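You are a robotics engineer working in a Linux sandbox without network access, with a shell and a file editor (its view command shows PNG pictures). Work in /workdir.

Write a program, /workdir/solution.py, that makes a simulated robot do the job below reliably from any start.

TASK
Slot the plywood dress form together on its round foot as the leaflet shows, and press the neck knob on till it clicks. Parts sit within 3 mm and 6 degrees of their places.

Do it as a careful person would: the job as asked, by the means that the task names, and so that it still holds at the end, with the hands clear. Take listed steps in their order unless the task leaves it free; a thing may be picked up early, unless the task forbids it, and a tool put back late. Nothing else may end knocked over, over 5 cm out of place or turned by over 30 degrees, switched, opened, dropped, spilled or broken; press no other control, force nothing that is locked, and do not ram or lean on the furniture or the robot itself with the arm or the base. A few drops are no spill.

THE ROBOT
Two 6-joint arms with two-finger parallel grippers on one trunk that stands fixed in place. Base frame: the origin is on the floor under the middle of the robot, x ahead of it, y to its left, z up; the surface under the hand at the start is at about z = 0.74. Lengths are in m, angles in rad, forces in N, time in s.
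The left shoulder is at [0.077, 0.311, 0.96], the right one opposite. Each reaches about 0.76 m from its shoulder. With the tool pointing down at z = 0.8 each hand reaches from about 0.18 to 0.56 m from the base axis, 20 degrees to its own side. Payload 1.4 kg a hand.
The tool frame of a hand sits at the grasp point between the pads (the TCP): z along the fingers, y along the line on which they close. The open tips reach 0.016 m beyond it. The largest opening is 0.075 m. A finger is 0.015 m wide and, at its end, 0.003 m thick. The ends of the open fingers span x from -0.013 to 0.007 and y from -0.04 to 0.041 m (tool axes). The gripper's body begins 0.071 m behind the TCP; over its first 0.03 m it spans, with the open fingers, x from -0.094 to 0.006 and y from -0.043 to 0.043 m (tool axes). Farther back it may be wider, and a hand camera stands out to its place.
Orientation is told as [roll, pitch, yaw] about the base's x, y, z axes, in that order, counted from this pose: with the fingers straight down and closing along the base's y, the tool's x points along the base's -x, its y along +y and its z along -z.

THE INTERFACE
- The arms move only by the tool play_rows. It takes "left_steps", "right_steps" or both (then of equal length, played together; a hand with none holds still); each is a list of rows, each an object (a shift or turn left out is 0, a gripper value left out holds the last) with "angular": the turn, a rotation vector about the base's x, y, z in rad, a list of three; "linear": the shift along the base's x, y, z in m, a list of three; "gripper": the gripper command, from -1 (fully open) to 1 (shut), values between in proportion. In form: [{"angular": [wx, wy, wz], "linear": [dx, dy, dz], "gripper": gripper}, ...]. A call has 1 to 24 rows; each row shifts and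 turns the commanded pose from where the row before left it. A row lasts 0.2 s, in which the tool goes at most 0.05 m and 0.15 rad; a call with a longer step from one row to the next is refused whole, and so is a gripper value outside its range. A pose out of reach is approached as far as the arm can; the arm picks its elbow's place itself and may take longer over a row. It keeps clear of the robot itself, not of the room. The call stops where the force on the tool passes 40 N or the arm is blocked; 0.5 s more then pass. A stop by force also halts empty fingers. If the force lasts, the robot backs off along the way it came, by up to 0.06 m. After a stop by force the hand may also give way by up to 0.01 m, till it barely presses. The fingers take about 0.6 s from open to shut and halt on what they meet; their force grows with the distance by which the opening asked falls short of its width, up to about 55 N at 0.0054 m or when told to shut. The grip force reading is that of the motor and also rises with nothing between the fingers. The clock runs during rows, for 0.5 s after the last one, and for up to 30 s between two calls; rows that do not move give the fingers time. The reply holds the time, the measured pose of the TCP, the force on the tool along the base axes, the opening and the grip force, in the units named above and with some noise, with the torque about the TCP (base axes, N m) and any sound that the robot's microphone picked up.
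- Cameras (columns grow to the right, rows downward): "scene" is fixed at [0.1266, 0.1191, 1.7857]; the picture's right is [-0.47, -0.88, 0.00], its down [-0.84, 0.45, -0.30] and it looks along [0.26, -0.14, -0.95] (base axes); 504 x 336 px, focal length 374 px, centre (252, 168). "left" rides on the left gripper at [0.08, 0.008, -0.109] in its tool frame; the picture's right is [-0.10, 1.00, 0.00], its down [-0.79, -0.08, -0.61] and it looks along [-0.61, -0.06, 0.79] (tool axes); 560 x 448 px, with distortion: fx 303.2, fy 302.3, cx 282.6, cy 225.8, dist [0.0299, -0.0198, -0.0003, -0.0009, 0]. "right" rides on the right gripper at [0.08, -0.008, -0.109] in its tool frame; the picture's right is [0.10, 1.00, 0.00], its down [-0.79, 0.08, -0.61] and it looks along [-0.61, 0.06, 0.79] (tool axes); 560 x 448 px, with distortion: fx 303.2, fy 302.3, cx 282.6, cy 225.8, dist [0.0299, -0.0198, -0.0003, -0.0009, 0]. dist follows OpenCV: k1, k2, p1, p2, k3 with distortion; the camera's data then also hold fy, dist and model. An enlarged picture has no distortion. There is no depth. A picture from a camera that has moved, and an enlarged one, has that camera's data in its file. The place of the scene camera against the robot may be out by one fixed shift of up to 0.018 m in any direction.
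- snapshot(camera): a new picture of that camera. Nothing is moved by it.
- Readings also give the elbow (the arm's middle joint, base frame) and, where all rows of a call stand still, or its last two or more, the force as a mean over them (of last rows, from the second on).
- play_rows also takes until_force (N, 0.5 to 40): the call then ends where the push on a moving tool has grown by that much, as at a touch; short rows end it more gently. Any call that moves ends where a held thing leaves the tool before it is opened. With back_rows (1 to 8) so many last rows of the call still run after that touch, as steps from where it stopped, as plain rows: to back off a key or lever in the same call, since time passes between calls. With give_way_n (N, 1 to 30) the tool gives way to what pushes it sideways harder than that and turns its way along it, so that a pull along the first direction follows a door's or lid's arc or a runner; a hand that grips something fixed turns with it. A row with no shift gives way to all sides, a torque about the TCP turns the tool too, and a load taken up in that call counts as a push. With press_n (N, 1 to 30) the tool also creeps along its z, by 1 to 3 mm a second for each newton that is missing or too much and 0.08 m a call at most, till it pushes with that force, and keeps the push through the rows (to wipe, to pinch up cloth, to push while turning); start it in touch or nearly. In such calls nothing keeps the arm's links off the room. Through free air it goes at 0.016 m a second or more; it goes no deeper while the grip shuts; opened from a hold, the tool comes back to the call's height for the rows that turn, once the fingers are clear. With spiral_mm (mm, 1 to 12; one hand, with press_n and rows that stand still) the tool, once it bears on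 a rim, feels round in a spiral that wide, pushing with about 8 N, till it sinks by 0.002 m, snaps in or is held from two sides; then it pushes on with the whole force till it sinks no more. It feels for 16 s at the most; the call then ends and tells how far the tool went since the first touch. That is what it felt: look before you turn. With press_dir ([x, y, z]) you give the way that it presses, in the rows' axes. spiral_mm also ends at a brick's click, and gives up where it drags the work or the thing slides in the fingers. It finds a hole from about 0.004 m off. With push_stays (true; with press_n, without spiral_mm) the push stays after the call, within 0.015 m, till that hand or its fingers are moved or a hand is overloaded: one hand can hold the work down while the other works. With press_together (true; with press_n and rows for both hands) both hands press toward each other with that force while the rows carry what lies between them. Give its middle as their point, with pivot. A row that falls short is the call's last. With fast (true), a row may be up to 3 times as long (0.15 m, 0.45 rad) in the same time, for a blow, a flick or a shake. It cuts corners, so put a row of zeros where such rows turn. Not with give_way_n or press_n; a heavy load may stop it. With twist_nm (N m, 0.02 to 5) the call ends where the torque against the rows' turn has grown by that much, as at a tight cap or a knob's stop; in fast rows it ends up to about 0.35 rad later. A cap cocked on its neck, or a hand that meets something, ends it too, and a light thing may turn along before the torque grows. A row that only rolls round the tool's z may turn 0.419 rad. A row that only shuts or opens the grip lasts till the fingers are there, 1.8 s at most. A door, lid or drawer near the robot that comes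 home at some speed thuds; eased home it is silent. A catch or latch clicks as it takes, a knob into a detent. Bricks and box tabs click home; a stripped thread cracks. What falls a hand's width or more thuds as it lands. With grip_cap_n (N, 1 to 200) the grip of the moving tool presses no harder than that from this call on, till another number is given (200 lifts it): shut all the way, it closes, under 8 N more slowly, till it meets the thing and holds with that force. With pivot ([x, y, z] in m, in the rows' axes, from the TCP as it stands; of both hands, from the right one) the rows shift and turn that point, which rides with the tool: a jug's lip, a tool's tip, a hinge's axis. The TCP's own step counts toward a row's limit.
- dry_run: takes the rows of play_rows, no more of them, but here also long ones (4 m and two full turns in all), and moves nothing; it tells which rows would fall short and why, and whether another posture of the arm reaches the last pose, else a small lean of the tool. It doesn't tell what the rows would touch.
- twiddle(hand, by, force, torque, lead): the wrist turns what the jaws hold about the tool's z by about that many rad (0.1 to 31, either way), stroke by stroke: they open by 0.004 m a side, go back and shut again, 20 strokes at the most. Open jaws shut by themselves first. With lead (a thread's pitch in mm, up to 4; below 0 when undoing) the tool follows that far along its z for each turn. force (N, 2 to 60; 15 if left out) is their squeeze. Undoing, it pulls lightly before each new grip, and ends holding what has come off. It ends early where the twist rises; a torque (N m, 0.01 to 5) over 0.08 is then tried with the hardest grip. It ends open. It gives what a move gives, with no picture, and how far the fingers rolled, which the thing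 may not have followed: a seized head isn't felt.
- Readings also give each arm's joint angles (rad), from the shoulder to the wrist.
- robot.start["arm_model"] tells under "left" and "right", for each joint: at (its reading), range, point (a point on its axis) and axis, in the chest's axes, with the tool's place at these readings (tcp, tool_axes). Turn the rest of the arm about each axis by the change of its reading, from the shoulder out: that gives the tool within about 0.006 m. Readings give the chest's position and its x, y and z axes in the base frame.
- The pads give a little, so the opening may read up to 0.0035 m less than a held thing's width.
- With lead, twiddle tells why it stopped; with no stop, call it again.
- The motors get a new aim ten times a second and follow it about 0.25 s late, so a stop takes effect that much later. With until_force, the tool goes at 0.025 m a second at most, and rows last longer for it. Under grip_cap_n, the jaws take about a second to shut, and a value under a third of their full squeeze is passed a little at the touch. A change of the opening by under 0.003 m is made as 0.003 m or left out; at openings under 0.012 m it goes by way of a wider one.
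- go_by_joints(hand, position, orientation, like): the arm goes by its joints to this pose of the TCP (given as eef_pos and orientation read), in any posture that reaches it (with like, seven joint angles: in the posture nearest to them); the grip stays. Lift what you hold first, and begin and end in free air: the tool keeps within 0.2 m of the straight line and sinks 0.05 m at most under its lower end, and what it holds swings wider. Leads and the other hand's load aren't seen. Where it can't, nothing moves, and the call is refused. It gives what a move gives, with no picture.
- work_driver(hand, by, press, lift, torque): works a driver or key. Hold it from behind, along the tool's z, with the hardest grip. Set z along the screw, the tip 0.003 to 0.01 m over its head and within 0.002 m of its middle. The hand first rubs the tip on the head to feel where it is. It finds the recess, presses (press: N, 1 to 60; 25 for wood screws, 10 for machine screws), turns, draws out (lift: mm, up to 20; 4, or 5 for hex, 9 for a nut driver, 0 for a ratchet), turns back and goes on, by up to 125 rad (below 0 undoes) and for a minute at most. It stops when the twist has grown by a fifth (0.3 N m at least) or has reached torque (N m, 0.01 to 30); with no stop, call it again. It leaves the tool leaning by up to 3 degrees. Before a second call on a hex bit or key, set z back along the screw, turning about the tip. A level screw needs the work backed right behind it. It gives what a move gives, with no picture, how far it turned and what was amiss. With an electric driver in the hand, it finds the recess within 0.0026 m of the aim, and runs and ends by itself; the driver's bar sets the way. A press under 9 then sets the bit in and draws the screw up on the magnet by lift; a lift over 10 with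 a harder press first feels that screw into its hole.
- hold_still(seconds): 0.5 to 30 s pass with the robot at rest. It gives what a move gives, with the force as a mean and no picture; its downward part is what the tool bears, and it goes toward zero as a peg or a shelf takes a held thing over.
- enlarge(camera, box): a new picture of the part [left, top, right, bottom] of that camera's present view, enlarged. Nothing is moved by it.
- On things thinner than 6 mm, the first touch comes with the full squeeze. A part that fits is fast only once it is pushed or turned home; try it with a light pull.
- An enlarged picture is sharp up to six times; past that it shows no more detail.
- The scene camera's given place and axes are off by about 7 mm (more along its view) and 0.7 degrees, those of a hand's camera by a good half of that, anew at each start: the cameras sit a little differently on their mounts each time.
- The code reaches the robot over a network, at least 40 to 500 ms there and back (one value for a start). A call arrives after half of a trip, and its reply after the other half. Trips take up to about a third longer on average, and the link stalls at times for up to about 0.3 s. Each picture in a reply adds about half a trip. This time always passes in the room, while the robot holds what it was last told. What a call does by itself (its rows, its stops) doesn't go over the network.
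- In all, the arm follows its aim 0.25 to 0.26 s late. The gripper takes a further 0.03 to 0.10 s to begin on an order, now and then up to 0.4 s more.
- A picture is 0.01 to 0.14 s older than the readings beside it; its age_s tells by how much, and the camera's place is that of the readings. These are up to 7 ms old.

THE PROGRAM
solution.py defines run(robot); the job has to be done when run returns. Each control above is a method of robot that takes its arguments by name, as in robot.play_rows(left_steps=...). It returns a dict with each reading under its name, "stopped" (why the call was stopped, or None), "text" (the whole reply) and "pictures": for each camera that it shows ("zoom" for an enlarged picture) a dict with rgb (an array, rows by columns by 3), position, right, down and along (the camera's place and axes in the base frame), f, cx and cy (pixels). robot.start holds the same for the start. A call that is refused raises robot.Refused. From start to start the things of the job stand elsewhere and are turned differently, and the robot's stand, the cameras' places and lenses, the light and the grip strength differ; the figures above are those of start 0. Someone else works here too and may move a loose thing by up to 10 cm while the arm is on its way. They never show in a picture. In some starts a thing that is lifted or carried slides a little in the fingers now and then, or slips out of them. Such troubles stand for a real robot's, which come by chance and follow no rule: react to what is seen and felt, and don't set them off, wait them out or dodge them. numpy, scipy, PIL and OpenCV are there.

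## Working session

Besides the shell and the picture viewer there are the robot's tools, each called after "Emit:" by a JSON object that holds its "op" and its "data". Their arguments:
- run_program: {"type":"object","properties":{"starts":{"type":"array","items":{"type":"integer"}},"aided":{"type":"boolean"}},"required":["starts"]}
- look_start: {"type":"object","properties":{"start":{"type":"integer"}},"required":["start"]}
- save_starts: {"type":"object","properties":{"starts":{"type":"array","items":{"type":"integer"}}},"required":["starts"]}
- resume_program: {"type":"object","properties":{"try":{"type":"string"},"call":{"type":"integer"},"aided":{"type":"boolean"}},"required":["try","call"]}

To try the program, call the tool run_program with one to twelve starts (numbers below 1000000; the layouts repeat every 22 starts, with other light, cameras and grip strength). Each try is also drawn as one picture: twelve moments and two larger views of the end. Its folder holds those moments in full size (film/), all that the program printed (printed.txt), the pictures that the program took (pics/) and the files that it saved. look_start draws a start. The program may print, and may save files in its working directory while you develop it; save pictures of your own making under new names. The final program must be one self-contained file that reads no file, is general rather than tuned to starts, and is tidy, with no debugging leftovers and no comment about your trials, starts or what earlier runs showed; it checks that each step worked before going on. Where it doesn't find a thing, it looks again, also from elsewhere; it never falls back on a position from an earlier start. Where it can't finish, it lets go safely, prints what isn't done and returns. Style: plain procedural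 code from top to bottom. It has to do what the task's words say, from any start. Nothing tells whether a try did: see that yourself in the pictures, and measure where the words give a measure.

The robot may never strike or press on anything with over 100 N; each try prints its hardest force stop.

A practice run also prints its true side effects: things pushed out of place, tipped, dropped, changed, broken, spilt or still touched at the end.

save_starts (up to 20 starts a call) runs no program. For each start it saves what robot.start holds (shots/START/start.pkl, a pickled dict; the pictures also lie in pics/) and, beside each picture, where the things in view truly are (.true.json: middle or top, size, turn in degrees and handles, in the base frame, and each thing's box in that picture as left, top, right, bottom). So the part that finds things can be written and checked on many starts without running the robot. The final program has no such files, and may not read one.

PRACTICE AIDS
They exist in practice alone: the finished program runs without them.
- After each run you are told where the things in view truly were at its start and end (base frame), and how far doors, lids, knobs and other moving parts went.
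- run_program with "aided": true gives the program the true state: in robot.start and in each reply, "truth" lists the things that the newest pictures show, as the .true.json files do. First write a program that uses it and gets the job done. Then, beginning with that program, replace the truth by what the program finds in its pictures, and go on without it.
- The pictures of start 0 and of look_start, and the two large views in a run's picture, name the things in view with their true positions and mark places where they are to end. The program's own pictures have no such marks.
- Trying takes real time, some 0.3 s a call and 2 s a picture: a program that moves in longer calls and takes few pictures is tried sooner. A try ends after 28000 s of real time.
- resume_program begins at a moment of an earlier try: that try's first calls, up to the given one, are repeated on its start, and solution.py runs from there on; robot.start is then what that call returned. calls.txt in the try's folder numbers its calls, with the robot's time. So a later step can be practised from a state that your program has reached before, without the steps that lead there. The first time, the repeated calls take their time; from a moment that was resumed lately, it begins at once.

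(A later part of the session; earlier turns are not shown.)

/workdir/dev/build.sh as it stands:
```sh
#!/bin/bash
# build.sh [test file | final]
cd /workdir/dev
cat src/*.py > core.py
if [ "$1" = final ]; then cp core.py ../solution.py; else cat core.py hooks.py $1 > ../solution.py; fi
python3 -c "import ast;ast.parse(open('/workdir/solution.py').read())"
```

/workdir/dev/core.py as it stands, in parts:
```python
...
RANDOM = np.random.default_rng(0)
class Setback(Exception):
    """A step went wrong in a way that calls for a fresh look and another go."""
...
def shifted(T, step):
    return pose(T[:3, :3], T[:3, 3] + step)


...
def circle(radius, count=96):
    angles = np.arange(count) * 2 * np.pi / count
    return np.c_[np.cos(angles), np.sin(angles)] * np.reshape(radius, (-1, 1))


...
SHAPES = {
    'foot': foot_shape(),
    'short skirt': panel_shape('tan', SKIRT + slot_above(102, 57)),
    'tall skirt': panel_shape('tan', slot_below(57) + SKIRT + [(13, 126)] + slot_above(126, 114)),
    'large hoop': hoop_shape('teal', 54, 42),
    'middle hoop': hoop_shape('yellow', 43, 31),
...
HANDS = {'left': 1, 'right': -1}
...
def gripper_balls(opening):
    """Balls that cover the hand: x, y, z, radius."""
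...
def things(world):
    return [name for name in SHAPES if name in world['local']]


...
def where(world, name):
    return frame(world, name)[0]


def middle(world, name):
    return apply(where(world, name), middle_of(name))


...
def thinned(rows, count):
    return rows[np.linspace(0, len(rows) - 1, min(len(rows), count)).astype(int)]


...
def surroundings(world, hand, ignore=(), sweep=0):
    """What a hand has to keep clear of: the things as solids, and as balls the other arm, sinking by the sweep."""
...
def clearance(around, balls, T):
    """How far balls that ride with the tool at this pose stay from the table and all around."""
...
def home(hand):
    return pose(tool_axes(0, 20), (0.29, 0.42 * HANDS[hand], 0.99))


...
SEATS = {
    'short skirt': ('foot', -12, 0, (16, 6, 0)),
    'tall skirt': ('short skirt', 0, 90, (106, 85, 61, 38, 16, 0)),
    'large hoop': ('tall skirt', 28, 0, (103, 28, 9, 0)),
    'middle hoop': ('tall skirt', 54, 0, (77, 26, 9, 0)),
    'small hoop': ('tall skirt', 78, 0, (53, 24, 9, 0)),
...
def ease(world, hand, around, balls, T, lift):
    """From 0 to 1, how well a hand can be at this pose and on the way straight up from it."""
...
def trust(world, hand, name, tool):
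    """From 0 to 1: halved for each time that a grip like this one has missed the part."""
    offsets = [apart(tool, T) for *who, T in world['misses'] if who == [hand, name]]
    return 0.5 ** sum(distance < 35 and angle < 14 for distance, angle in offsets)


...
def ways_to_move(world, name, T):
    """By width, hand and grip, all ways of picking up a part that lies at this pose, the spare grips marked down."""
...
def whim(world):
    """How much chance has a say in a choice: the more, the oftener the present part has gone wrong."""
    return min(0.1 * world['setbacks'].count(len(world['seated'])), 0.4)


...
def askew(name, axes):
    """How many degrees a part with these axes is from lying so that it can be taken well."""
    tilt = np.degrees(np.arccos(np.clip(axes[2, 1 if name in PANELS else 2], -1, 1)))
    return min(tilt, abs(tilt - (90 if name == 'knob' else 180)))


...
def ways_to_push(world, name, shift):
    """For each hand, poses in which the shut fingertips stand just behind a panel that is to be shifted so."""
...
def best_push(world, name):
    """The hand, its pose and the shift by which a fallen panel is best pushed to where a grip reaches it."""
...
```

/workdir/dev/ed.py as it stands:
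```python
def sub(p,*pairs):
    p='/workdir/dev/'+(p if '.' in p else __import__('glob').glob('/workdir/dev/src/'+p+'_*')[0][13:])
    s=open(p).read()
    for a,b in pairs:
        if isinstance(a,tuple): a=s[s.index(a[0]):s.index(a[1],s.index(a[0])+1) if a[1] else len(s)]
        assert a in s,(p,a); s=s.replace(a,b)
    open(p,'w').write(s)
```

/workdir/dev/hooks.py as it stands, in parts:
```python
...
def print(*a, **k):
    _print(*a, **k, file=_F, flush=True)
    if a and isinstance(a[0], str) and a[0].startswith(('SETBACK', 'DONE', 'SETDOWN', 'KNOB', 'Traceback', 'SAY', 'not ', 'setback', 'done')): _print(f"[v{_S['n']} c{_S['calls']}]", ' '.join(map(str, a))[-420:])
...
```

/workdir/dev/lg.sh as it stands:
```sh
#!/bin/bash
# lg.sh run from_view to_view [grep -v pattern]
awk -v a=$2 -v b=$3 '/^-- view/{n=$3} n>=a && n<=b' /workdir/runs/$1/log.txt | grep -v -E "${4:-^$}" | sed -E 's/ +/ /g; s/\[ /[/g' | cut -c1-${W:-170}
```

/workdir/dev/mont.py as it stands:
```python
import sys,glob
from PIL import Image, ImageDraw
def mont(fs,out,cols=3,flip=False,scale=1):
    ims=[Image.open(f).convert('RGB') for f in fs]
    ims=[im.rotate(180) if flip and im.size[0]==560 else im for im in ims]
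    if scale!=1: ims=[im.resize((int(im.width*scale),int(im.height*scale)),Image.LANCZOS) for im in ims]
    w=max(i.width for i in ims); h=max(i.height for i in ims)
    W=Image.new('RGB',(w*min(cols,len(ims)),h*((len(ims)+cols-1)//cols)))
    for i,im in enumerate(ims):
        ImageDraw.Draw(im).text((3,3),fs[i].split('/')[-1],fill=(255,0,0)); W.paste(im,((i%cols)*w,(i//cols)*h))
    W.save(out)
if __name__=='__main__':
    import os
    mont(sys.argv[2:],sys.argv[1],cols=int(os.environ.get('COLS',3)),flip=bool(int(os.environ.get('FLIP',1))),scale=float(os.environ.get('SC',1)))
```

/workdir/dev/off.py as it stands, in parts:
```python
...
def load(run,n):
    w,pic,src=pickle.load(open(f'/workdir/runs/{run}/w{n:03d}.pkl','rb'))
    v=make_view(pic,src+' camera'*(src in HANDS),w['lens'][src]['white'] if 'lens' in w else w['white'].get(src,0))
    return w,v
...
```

```bash
cd /workdir/runs; FLIP=0 COLS=4 SC=0.7 python3 ../dev/mont.py /tmp/m.png 040_start80029/v50[1-9].jpg 040_start80029/v51[0-2].jpg;  FLIP=0 COLS=4 SC=0.7 python3 ../dev/mont.py /tmp/m2.png 041_start80033/v50[1-5].jpg 041_start80033/v51[345].jpg 041_start80033/v52[23].jpg 041_start80033/v530.jpg 041_start80033/v540.jpg; ../dev/lg.sh 040_start80029 500 506 'saw' | head -40; grep -E 'PLAN|setback|open 0.0[0-3]|PUSH' 041_start80033/log.txt | sed -E 's/ +/ /g' | cut -c1-140 | head -48
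```

```text
-- view 501 left f=516 call 3 t=154
 no tall skirt [(0.1, 0.3, 0.67), (0.11, 1.0, 0.7)] 0.1s
 FOUND tall skirt [(0.18, 0.45, 0.78), (0.95, 0.99, 0.76), (0.31, 0.9, 0.77), (0.25, 0.62, 0.64), (0.09, 0.49, 0.66), (0.07, 0.67, 0.69), (0.25, 0.62, 0.84), (0.26, 0.25,
 play left 34 rows [-237.7 46.48 72.57] at [299. 421.2 992.3] F [0.8, -0.3, 0.6] open 0.075 lag 1 
SAY PUSH tall skirt [0.6 0.47 0.76] left [0.02 -0.03 0. ]
 play left 43 rows [262.54 117.17 -183.64] at [561.3 538.2 807.1] F [6.8, 4.3, -1.4] open 0.075 lag 2 
-- view 502 left f=619 call 10 t=166
 play left 1 rows [0. 0. 0.] 1.0 at [561.7 539.1 808.3] F [0.7, 0.5, -0.4] open 0.0 lag 2 
 play left 6 rows [-0.31 -1.67 -38.58] at [561.6 537.6 774.8] F [1.1, 2.3, 0.6] open 0.0 lag 4 
 play left 5 rows [-0.18 -0.03 -5.19] at [560.3 538.2 768.5] F [-0.1, 0.4, 0.3] open 0.0 lag 3 
 play left 11 rows [26.61 -44.09 0.9 ] at [589.5 502.6 774.4] F [-5.0, -2.3, 0.1] open 0.0 lag 13 
 play left 2 rows [2.42 10.08 7.85] at [590.3 502.6 775.4] F [1.5, 1.4, -0.3] open 0.0 lag 1 
 play left 8 rows [0.04 -0.14 50.06] at [587.1 502.9 818.1] F [-0.4, -0.2, -0.5] open 0.0 lag 8 
 play left 1 rows [0. 0. 0.] -1.0 at [587.4 503. 818.9] F [-0.5, -0.7, -0.4] open 0.0746 lag 7 
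 play left 10 rows [-55.12 -100.48 97.4 ] at [534.6 401.2 919.9] F [-7.3, -0.1, -1.8] open 0.0746 lag 3 
-- view 503 left f=521 call 20 t=172
 no tall skirt [(0.18, 0.44, 0.7), (0.08, 0.46, 0.88)] 0.2s
 FOUND tall skirt [(0.92, 0.98, 0.82), (0.19, 0.31, 0.62), (0.65, 0.95, 0.8), (0.25, 0.38, 0.84), (0.12, 0.55, 0.64), (0.25, 0.58, 0.69), (0.25, 0.66, 0.75), (0.07, 0.2, 
 play left 37 rows [-238.38 18.66 72.77] at [296.6 418.5 995. ] F [2.8, 1.6, 2.7] open 0.0746 lag 2 
SAY PUSH tall skirt [0.6 0.46 0.76] left [0. 0.08 0. ]
 play left 40 rows [307.65 -33.35 -167.63] at [602.2 387.5 827. ] F [2.8, 1.1, -0.2] open 0.0746 lag 3 
-- view 504 left f=562 call 27 t=185
 play left 1 rows [0. 0. 0.] 1.0 at [602.3 386.9 825.7] F [2.8, 0.8, -1.0] open 0.0 lag 3 
 play left 6 rows [2.04 -1.22 -38.45] at [605.9 386.9 793.2] F [-5.2, -0.7, 1.9] open 0.0 lag 4 
 play left 5 rows [-1.52 -1.29 -5.99] at [603.8 386.1 785.8] F [1.8, 0.9, 0.0] open 0.0 lag 3 
 play left 19 rows [-0.36 90.36 1.92] at [606.9 474.1 790.3] F [-1.5, -2.9, 0.4] open 0.0 lag 5 
 play left 1 rows [2.24 -1.03 4.82] at [608.1 474.3 790.8] F [1.1, 0.1, 0.7] open 0.0 lag 1 
 play left 8 rows [-0.05 -0.17 50.04] at [604.5 473.2 833.6] F [7.1, 3.0, -0.7] open 0.0 lag 8 
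 play left 1 rows [0. 0. 0.] -1.0 at [605.3 473.2 834.9] F [0.4, -0.1, 0.1] open 0.075 lag 7 
 play left 13 rows [-90.13 4.15 82.32] at [517. 478.3 921.1] F [0.5, 0.4, -0.9] open 0.075 lag 2 
-- view 505 left f=519 call 37 t=193
 MISS wide bodice n2 sup 0.09 col 0.07 share 1.00 off [-1.24 1.03 0.74] [0.71 -0.83 -0.34]
 no tall skirt [(0.07, 0.42, 0.7), (0.13, 0.26, 0.62), (0.09, 1.0, 0.37), (0.11, 0.17, 0.66)] 0.3s
 no tall skirt [(0.54, 0.75, 0.61), (0.42, 0.81, 0.61), (0.19, 0.77, 0.54), (0.13, 0.55, 0.7), (0.2, 0.67, 0.7), (0.3, 0.85, 0.59), (0.27, 0.88, 0.54), (0.19, 0.67, 0.62)
 no tall skirt [(0.17, 1.0, 0.65), (0.25, 0.82, 0.63), (0.28, 0.75, 0.64), (0.31, 1.0, 0.61), (0.18, 0.6, 0.83), (0.46, 0.72, 0.66), (0.13, 1.0, 0.63), (0.33, 0.87, 0.58)
-- view 506 scene f=1702 call 38 t=198
 MISS wide bodice n2 sup 0.36 col 0.08 share 0.25 off [4.56 0.07 6.01] [-3.08 -5.06 0.11]
 MISS panel board n2 sup 0.53 col 0.75 share 0.40 off [-0.19 -0.3 0.15] [0.26 0.74 -0.06]
 no tall skirt [(0.22, 0.89, 0.67), (0.16, 1.0, 1.0), (0.34, 0.69, 0.36), (0.13, 0.69, 0.64)] 0.3s
 no tall skirt [(0.61, 0.9, 0.74), (0.69, 0.9, 0.74), (0.23, 0.66, 0.87), (0.32, 0.83, 0.68), (0.18, 0.8, 0.86), (0.39, 0.48, 0.77), (0.16, 0.78, 0.68), (0.16, 0.56, 0.88
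 play left 28 rows [-272.77 386.08 3.1 ] at [304.7 432.2 995. ] F [-1.6, -3.0, -1.9] open 0.0297 lag 3 
SAY PUSH narrow bodice [0.6 0.14 0.74] left [-0.08 0. 0. ]
 play left 33 rows [ 356. -284.83 -186. ] at [657.9 148.8 801.3] F [-5.3, 0.5, 0.0] open 0.0297 lag 7 
PLAN narrow bodice left width 27 grip pitch 120 heading 13 tool tilt 30 part tilt 90
setback: the fingers did not close on the narrow bodice as they should
 play left 1 rows [0. 0. 0.] 1.0 at [581.9 59.5 885.9] F [-0.5, 0.0, 0.4] open 0.0248 lag 2 
 play left 8 rows [-2.84 -0.84 2.07] at [579.5 56.1 888.9] F [6.1, -0.8, 0.1] open 0.0248 lag 2 
PLAN narrow bodice left width 27 grip pitch 120 heading 14 tool tilt 29 part tilt 91
 play left 5 rows [0. 0. 0.] at [531.2 123.2 765.2] F [-0.7, 0.0, 3.2] open 0.0003 lag 3 
 play left 5 rows [0. 0. 0.] at [531.3 123. 765.5] F [-0.8, 0.0, 1.1] open 0.0003 lag 3 
 play left 5 rows [0. 0. 0.] at [531.3 123. 765.5] F [-1.5, 0.4, 1.2] open 0.0003 lag 3 
 play left 5 rows [0. 0. 0.] at [531.3 123. 765.5] F [-1.6, 0.3, 1.9] open 0.0003 lag 3 
setback: the fingers did not close on the narrow bodice as they should
PLAN narrow bodice left width 27 grip pitch 130 heading 22 tool tilt 40 part tilt 90
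setback: the fingers did not close on the narrow bodice as they should
PLAN narrow bodice left width 27 grip pitch 120 heading 7 tool tilt 29 part tilt 91
 play left 5 rows [0. 0. 0.] at [564.3 132.4 765.9] F [-2.2, 0.7, 2.5] open 0.0259 lag 7 
 play left 5 rows [0. 0. 0.] at [564.3 132.4 765.9] F [-2.0, -0.1, 2.7] open 0.0259 lag 7 
setback: the fingers did not close on the narrow bodice as they should
SAY PUSH narrow bodice [0.59 0.15 0.74] left [-0.08 0. 0. ]
PLAN narrow bodice right width 27 grip pitch 130 heading 22 tool tilt 40 part tilt 90
setback: the fingers did not close on the narrow bodice as they should
PLAN narrow bodice left width 27 grip pitch 90 heading 23 tool tilt 1 part tilt 91
 play left 5 rows [0. 0. 0.] at [531.8 136.8 757.9] F [-2.8, 0.2, 1.1] open 0.0281 lag 6 
 play left 5 rows [0. 0. 0.] at [531.8 136.8 758. ] F [-2.5, 0.0, 1.7] open 0.0278 lag 6 
 play left 5 rows [0. 0. 0.] at [531.7 136.9 757.9] F [-3.5, -0.5, 1.0] open 0.0278 lag 6 
 play left 5 rows [0. 0. 0.] at [531.8 136.8 757.9] F [-2.8, 1.1, 1.0] open 0.027 lag 6 
 play left 6 rows [-0.04 0.11 39.92] at [530.7 137.4 789.7] F [-2.4, 0.8, -0.1] open 0.027 lag 2 
 play left 58 rows [-117.04 -59.51 -1.53] at [413.5 80.6 791.2] F [-0.7, 1.4, 0.4] open 0.027 lag 3 
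 play left 9 rows [ 0.48 -2.49 -34.38] at [416.1 74.7 759.3] F [0.1, 1.0, 1.9] open 0.027 lag 4 
PLAN narrow bodice left width 16 grip pitch 55 heading -122 tool tilt 36 part tilt 91
 play left 1 rows [0. 0. 0.] -0.01333333333333342 at [ 305.1 430.4 1001.6] F [0.1, -0.6, -0.4] open 0.0378 lag 1 
 play left 40 rows [ 70.07 -408.75 -209.13] at [376.7 20.7 792.1] F [-1.4, 1.1, 0.5] open 0.0378 lag 2 
 play left 3 rows [ -2.19 1.19 -19.6 ] at [374.5 22.3 774.3] F [2.2, -2.3, -0.8] open 0.0378 lag 3 
 play left 4 rows [ -0.42 -2.17 -21.67] at [373.4 21.3 754.9] F [-2.4, 2.4, 1.2] open 0.0378 lag 5 
 play left 5 rows [-0.2 -1.89 -2.56] at [373.4 19.3 754.9] F [-1.2, 3.6, 3.1] open 0.0378 lag 8 
 play left 5 rows [0. 0. 0.] at [375.5 18.2 754.7] F [0.1, 0.5, 1.4] open 0.0154 lag 8 
 play left 5 rows [0. 0. 0.] at [375.5 18.2 754.7] F [0.3, 0.9, 1.7] open 0.0154 lag 8 
 play left 5 rows [0. 0. 0.] at [375.5 18.2 754.7] F [-0.3, 0.9, 1.4] open 0.0154 lag 8 
 play left 5 rows [0. 0. 0.] at [375.4 17.8 754.7] F [0.8, -1.5, 2.4] open 0.0146 lag 8 
 play left 6 rows [ 0.23 0.44 39.91] at [373.6 20.3 784. ] F [-0.6, -0.5, -1.0] open 0.0146 lag 4 
 play left 45 rows [207.8 36.15 255.92] at [ 580.2 57. 1044.5] F [-8.8, 4.1, -3.7] open 0.0146 lag 2 
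 play left 5 rows [ 0.18 0.19 -17.61] at [ 580.5 56.2 1024.7] F [-0.9, 0.1, 0.6] open 0.0146 lag 1 
 play left 6 rows [0. 1.37 3.19] at [ 580.3 57. 1028. ] F [5.8, -2.7, 3.0] open 0.0146 lag 1 
 play left 6 rows [ 0.17 0.45 -0.06] at [ 580.7 57.9 1027.3] F [2.9, -1.4, 1.3] open 0.0146 lag 2 
 play left 6 rows [1.15 1.95 1.23] at [ 581.6 59.6 1029.9] F [0.8, 0.1, 1.1] open 0.0146 lag 0 
 play left 6 rows [ -0.41 -0.03 -25.86] at [ 581.5 59.8 1000.7] F [3.6, -1.6, -0.7] open 0.0146 lag 4 
 play left 3 rows [ -0.16 -0.29 -12.27] at [580.9 57.8 991.2] F [7.6, -1.6, 2.2] open 0.0146 lag 2 
```

View /tmp/m.png

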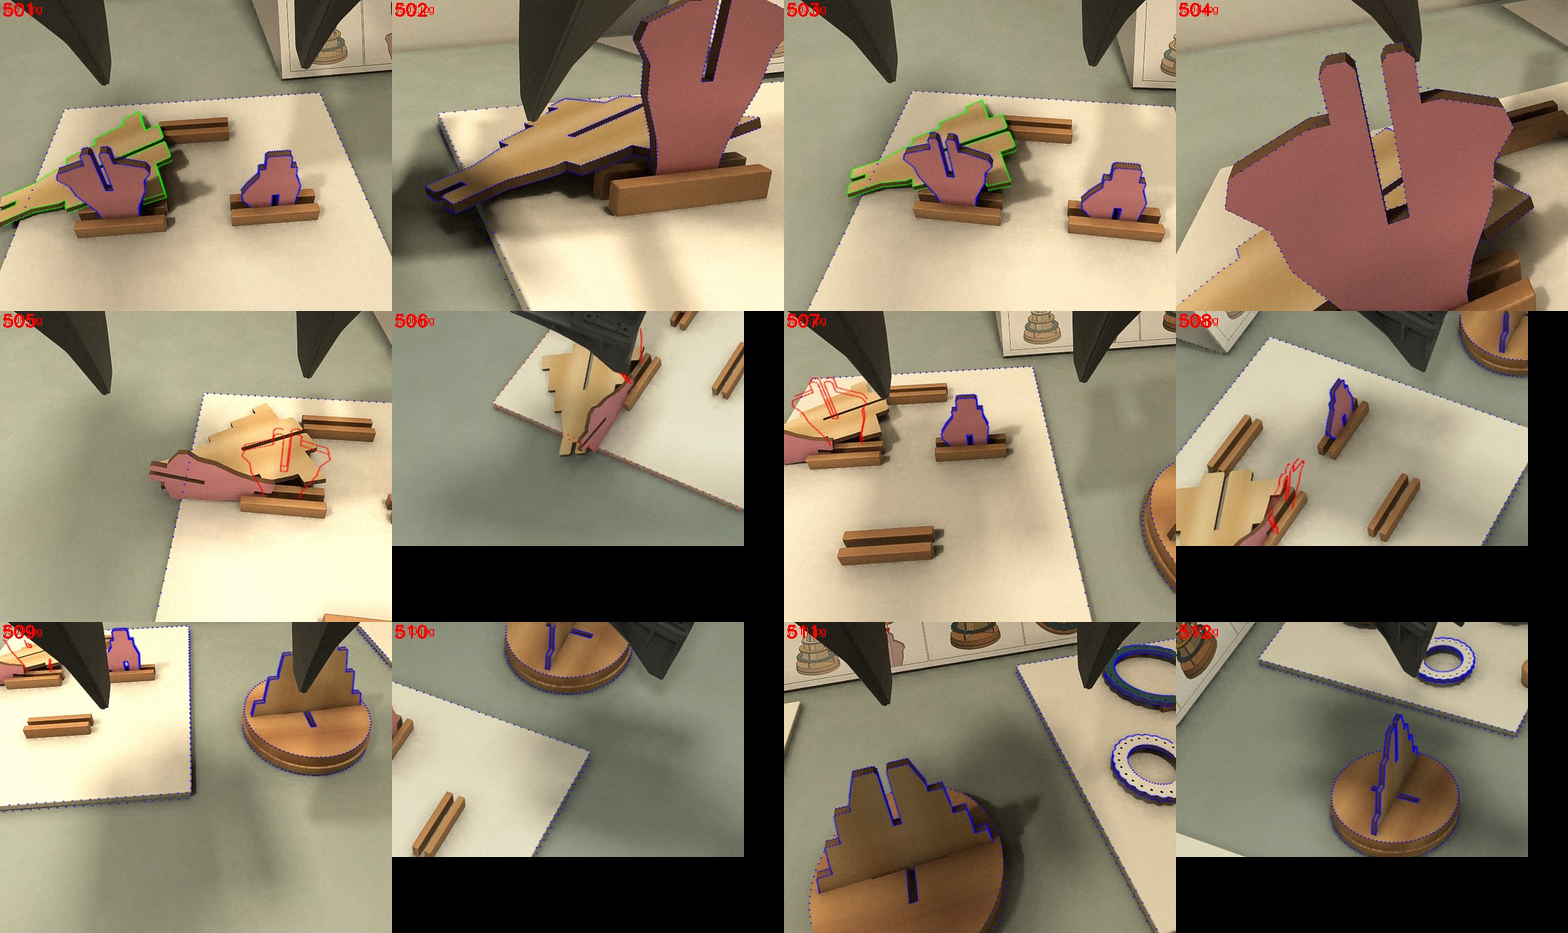

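View /tmp/m2.png

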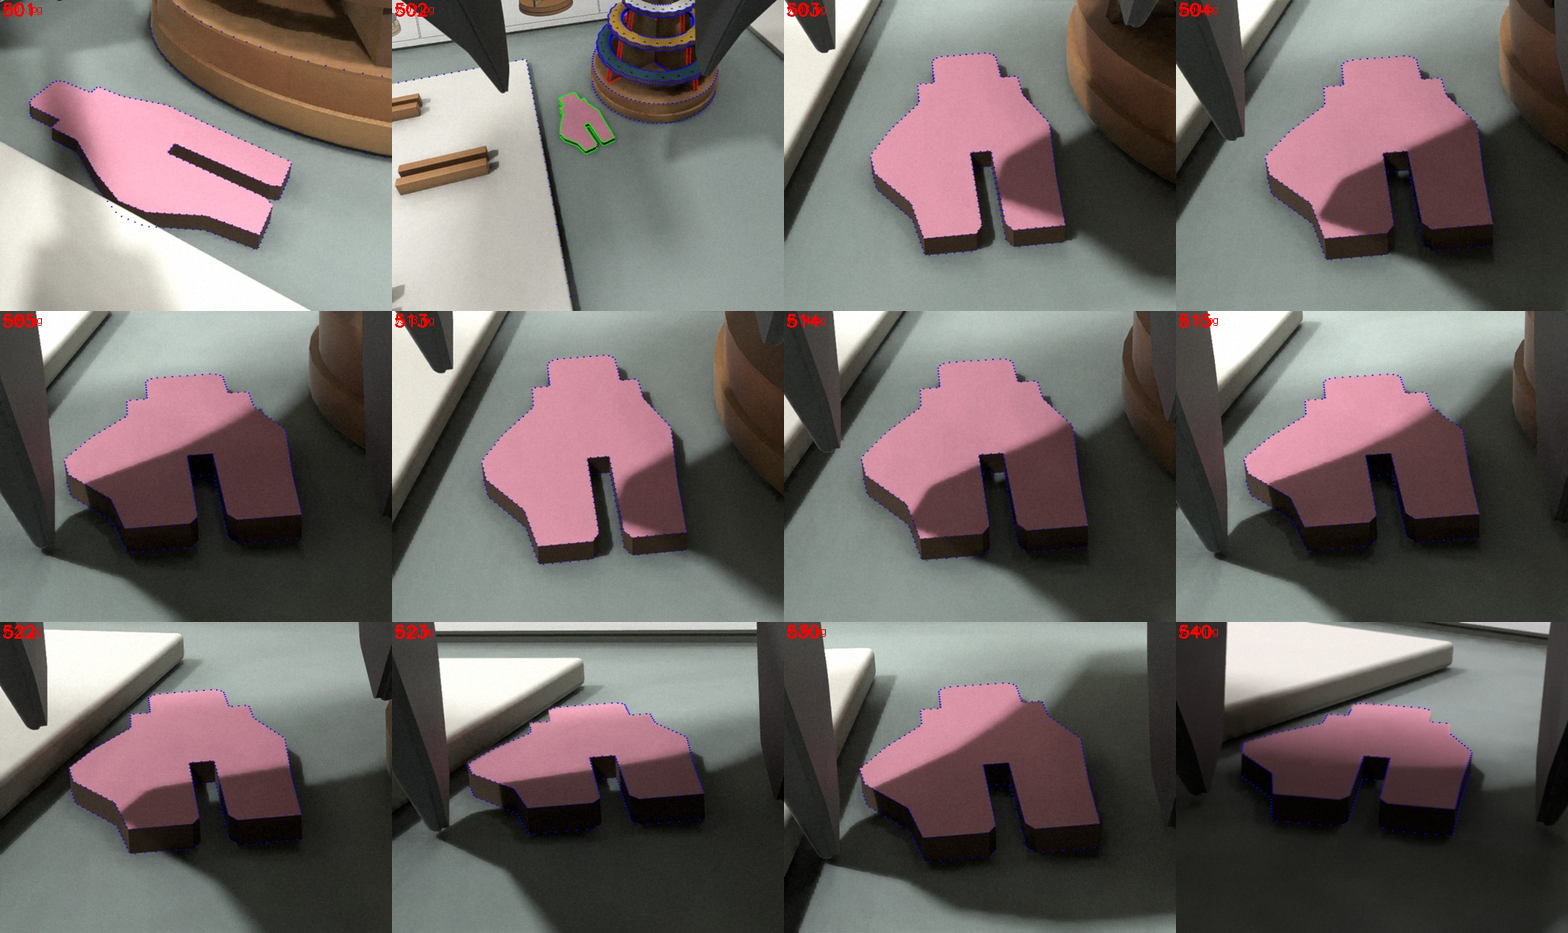

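```bash
cd /workdir/dev; grep -n "no way to take" ../runs/03[0-6]_*/printed.txt | cut -c1-120 | awk -F: '!s[$1]++'; cat > /tmp/o.py <<'EOF'
from off import *
for run,n,name in (('036_start80029',57,'tall skirt'),('036_start80015',46,'short skirt'),('036_start80033',171,'narrow bodice')):
    w,v=load(run,n); w['misses']=[]
    for h in HANDS: w['told'][h]=home(h)
    print(run,name,middle(w,name),askew(name,where(w,name)[:3,:3]))
    for other in [None]+[o for o in SEATS if o in things(w) and o not in w['seated'] and o!=name]+['panel board']:
        c=dict(w,local={k:x for k,x in w['local'].items() if k!=other})
        ways=ways_to_move(c,name,where(w,name)); best=sorted(ways,key=lambda k:-ways[k][0])[:3]
        print('  without',other,len(ways),[(k,round(ways[k][0],2)) for k in best])
EOF
PYTHONPATH=$PYTHONPATH:/workdir/dev python3 /tmp/o.py
```

```text
../runs/035_start80015/printed.txt:5:[v21 c95] setback: there is no way to take the short skirt
../runs/035_start80020/printed.txt:10:[v160 c524] setback: there is no way to take the narrow bodice
036_start80029 tall skirt [0.6  0.47 0.76] 13.27909573260243
  without None 0 []
  without large hoop 0 []
  without middle hoop 0 []
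  without small hoop 0 []
  without wide bodice 0 []
  without narrow bodice 0 []
  without knob 0 []
  without panel board 0 []
036_start80015 short skirt [0.52 0.28 0.76] 0.2742308759431729
  without None 0 []
  without tall skirt 0 []
  without large hoop 0 []
  without middle hoop 0 []
  without small hoop 0 []
  without wide bodice 2 [((44, 'left', (90, -1)), np.float64(-0.04)), ((44, 'left', (100, -1)), np.float64(-0.24))]
  without narrow bodice 0 []
  without knob 0 []
  without panel board 4 [((44, 'left', (120, -1)), np.float64(0.6)), ((44, 'left', (130, -1)), np.float64(0.6)), ((44, 'left', (140, -1)), np.float64(0.59))]
036_start80033 narrow bodice [0.6  0.14 0.74] 0.8147266017566254
  without None 0 []
  without knob 0 []
  without panel board 2 [((27, 'left', (140, -1)), np.float64(-0.01)), ((27, 'left', (130, -1)), np.float64(-0.04))]
```

```bash
cd /workdir/dev; cat > /tmp/o.py <<'EOF'
from off import *
for run,n,name in (('040_start80029',504,'tall skirt'),('036_start80015',46,'short skirt'),('036_start80033',171,'narrow bodice')):
    w,v=load(run,n); w['misses']=[]
    for h in HANDS: w['told'][h]=home(h)
    world=w; print(run)
    T, balls, options = where(world, name), gripper_balls(0), []
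    outline = np.c_[thinned(SHAPES[name]['edges'], 60)[:, :3], np.zeros(60)]
    around = {hand: surroundings(world, hand, [name]) for hand in HANDS}
    for shift in np.c_[np.r_[circle(0.04, 12), circle(0.08, 12)], np.zeros(24)]:
        stages, ways = np.linspace(0 * shift, shift, 5), list(ways_to_push(world, name, shift))
        marks = [min(ease(world, hand, around[hand], balls, shifted(tool, 1.2 * stage), 0.04) for stage in stages) for hand, tool in ways]
        hand, tool = ways[np.argmax(marks)]
        if max(marks) > 0.1:
            room = min(clearance(around[hand], outline, shifted(T, stage + Z * 0.004)) for stage in stages[1:])
            gain = max((mark for mark, _ in ways_to_move(world, name, shifted(T, shift)).values()), default=-0.5)
            print('  ',shift,hand,round(max(marks),2),'room',round(room*1000,1),'gain',round(gain,2))
EOF
PYTHONPATH=$PYTHONPATH:/workdir/dev python3 /tmp/o.py
```

```text
040_start80029
   [0.   0.04 0.  ] left 0.61 room 3.4 gain -0.5
   [-0.02  0.03  0.  ] left 0.92 room -1.3 gain -0.5
   [-0.04  0.    0.  ] left 0.3 room -1.8 gain -0.5
   [-0.   -0.04  0.  ] left 0.59 room -1.3 gain -0.5
   [ 0.02 -0.03  0.  ] left 0.95 room 3.8 gain -0.5
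   [0.   0.08 0.  ] left 0.52 room 3.5 gain -0.5
   [-0.04  0.07  0.  ] left 0.61 room -1.3 gain -0.5
036_start80015
   [0.04 0.   0.  ] left 0.88 room -1.7 gain 0.59
   [0.03 0.02 0.  ] left 0.98 room -0.8 gain 0.59
   [0.02 0.03 0.  ] left 1.0 room -0.3 gain 0.59
   [0.   0.04 0.  ] left 0.99 room -0.3 gain -0.24
   [-0.   -0.04  0.  ] left 0.97 room -1.9 gain 0.17
   [ 0.02 -0.03  0.  ] left 1.0 room -2.0 gain 0.59
   [ 0.03 -0.02  0.  ] left 0.89 room 1.0 gain 0.59
   [0.08 0.   0.  ] left 0.9 room -1.6 gain -0.5
   [0.07 0.04 0.  ] left 0.71 room -1.1 gain -0.5
   [0.04 0.07 0.  ] left 0.64 room -0.3 gain 0.59
   [0.   0.08 0.  ] left 0.96 room -1.7 gain 0.59
   [-0.   -0.08  0.  ] left 0.97 room -1.9 gain 0.59
   [ 0.04 -0.07  0.  ] left 1.0 room -1.8 gain 0.84
   [ 0.07 -0.04  0.  ] left 0.89 room -2.0 gain -0.5
036_start80033
   [0.04 0.   0.  ] left 0.96 room 4.6 gain -0.5
   [-0.02  0.03  0.  ] left 0.45 room -1.9 gain -0.5
   [-0.03  0.02  0.  ] left 0.62 room -1.8 gain -0.5
   [-0.04  0.    0.  ] left 0.69 room 4.6 gain 0.52
   [-0.03 -0.02  0.  ] left 0.9 room -2.7 gain -0.5
   [ 0.03 -0.02  0.  ] left 0.75 room 5.0 gain -0.5
   [0.08 0.   0.  ] left 0.47 room 4.6 gain -0.5
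   [-0.08  0.    0.  ] left 0.69 room 4.6 gain 0.89
   [ 0.07 -0.04  0.  ] left 0.19 room 5.0 gain -0.5
```

```bash
cd /workdir/dev; cat > /tmp/e3.py <<'EOF'
import sys; sys.path.insert(0,'/workdir/dev')
from ed import sub
sub('i', (("        hand, tool = ways[np.argmax(marks)]\n        if max(marks) > 0.2", "    if not options:\n        raise Setback(f'there is no way to take"), '''        hand, tool = ways[np.argmax(marks)]
        room = min(clearance(around[hand], outline, shifted(T, stage + Z * 0.004)) for stage in stages[1:])
        if max(marks) > 0.5 and room > 0:
            options += [(mark - 4 * shift[0] + whim(world) * RANDOM.random(), hand, tool, shift)
                        for mark, _ in ways_to_move(world, name, shifted(T, shift)).values()]
'''),
 ("np.r_[circle(0.04, 12), circle(0.08, 12)], np.zeros(24)]", "np.r_[circle(0.025, 12), circle(0.05, 18), circle(0.09, 18)], np.zeros(48)]"),
 ("""        marks = [trust(world, hand, name, tool)
                 * min(ease(world, hand, around[hand], balls, shifted(tool, 1.2 * stage), 0.04) for stage in stages)
                 for hand, tool in ways]""", """        marks = [min(ease(world, hand, around[hand], balls, shifted(tool, 1.2 * stage), 0.04) for stage in stages)
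                 for hand, tool in ways]"""),
 ("""    start = middle(world, name)
    world['misses'].append((hand, name, tool))
""", """    start = middle(world, name)
"""))
sub('h', ('''"""From 0 to 1: halved for each time that a grip like this one has missed the part."""''', '''"""From 0 to 1: the less, the oftener a grip like this one has missed the part."""'''),
    ("return 0.5 ** sum(", "return 0.35 ** sum("))
sub('j', ("len(world['setbacks']) > 15", "len(world['setbacks']) > 18"))
EOF
python3 /tmp/e3.py; ./build.sh t10.py; cat > /tmp/o.py <<'EOF'
from off import *
for run,n,name in (('040_start80029',502,'tall skirt'),('036_start80015',46,'short skirt'),('036_start80033',171,'narrow bodice')):
    w,v=load(run,n); w['misses']=[]
    for h in HANDS: w['told'][h]=home(h)
    t=time.time()
    try: r=best_push(w,name); print(r[0],r[2],time.time()-t)
    except Setback as e: print(e,time.time()-t)
EOF
PYTHONPATH=$PYTHONPATH:/workdir/dev python3 /tmp/o.py
```

```text
there is no way to take the tall skirt 5.642613172531128
left [-0.04  0.03  0.  ] 11.302278757095337
left [-0.09  0.    0.  ] 8.471078634262085
```

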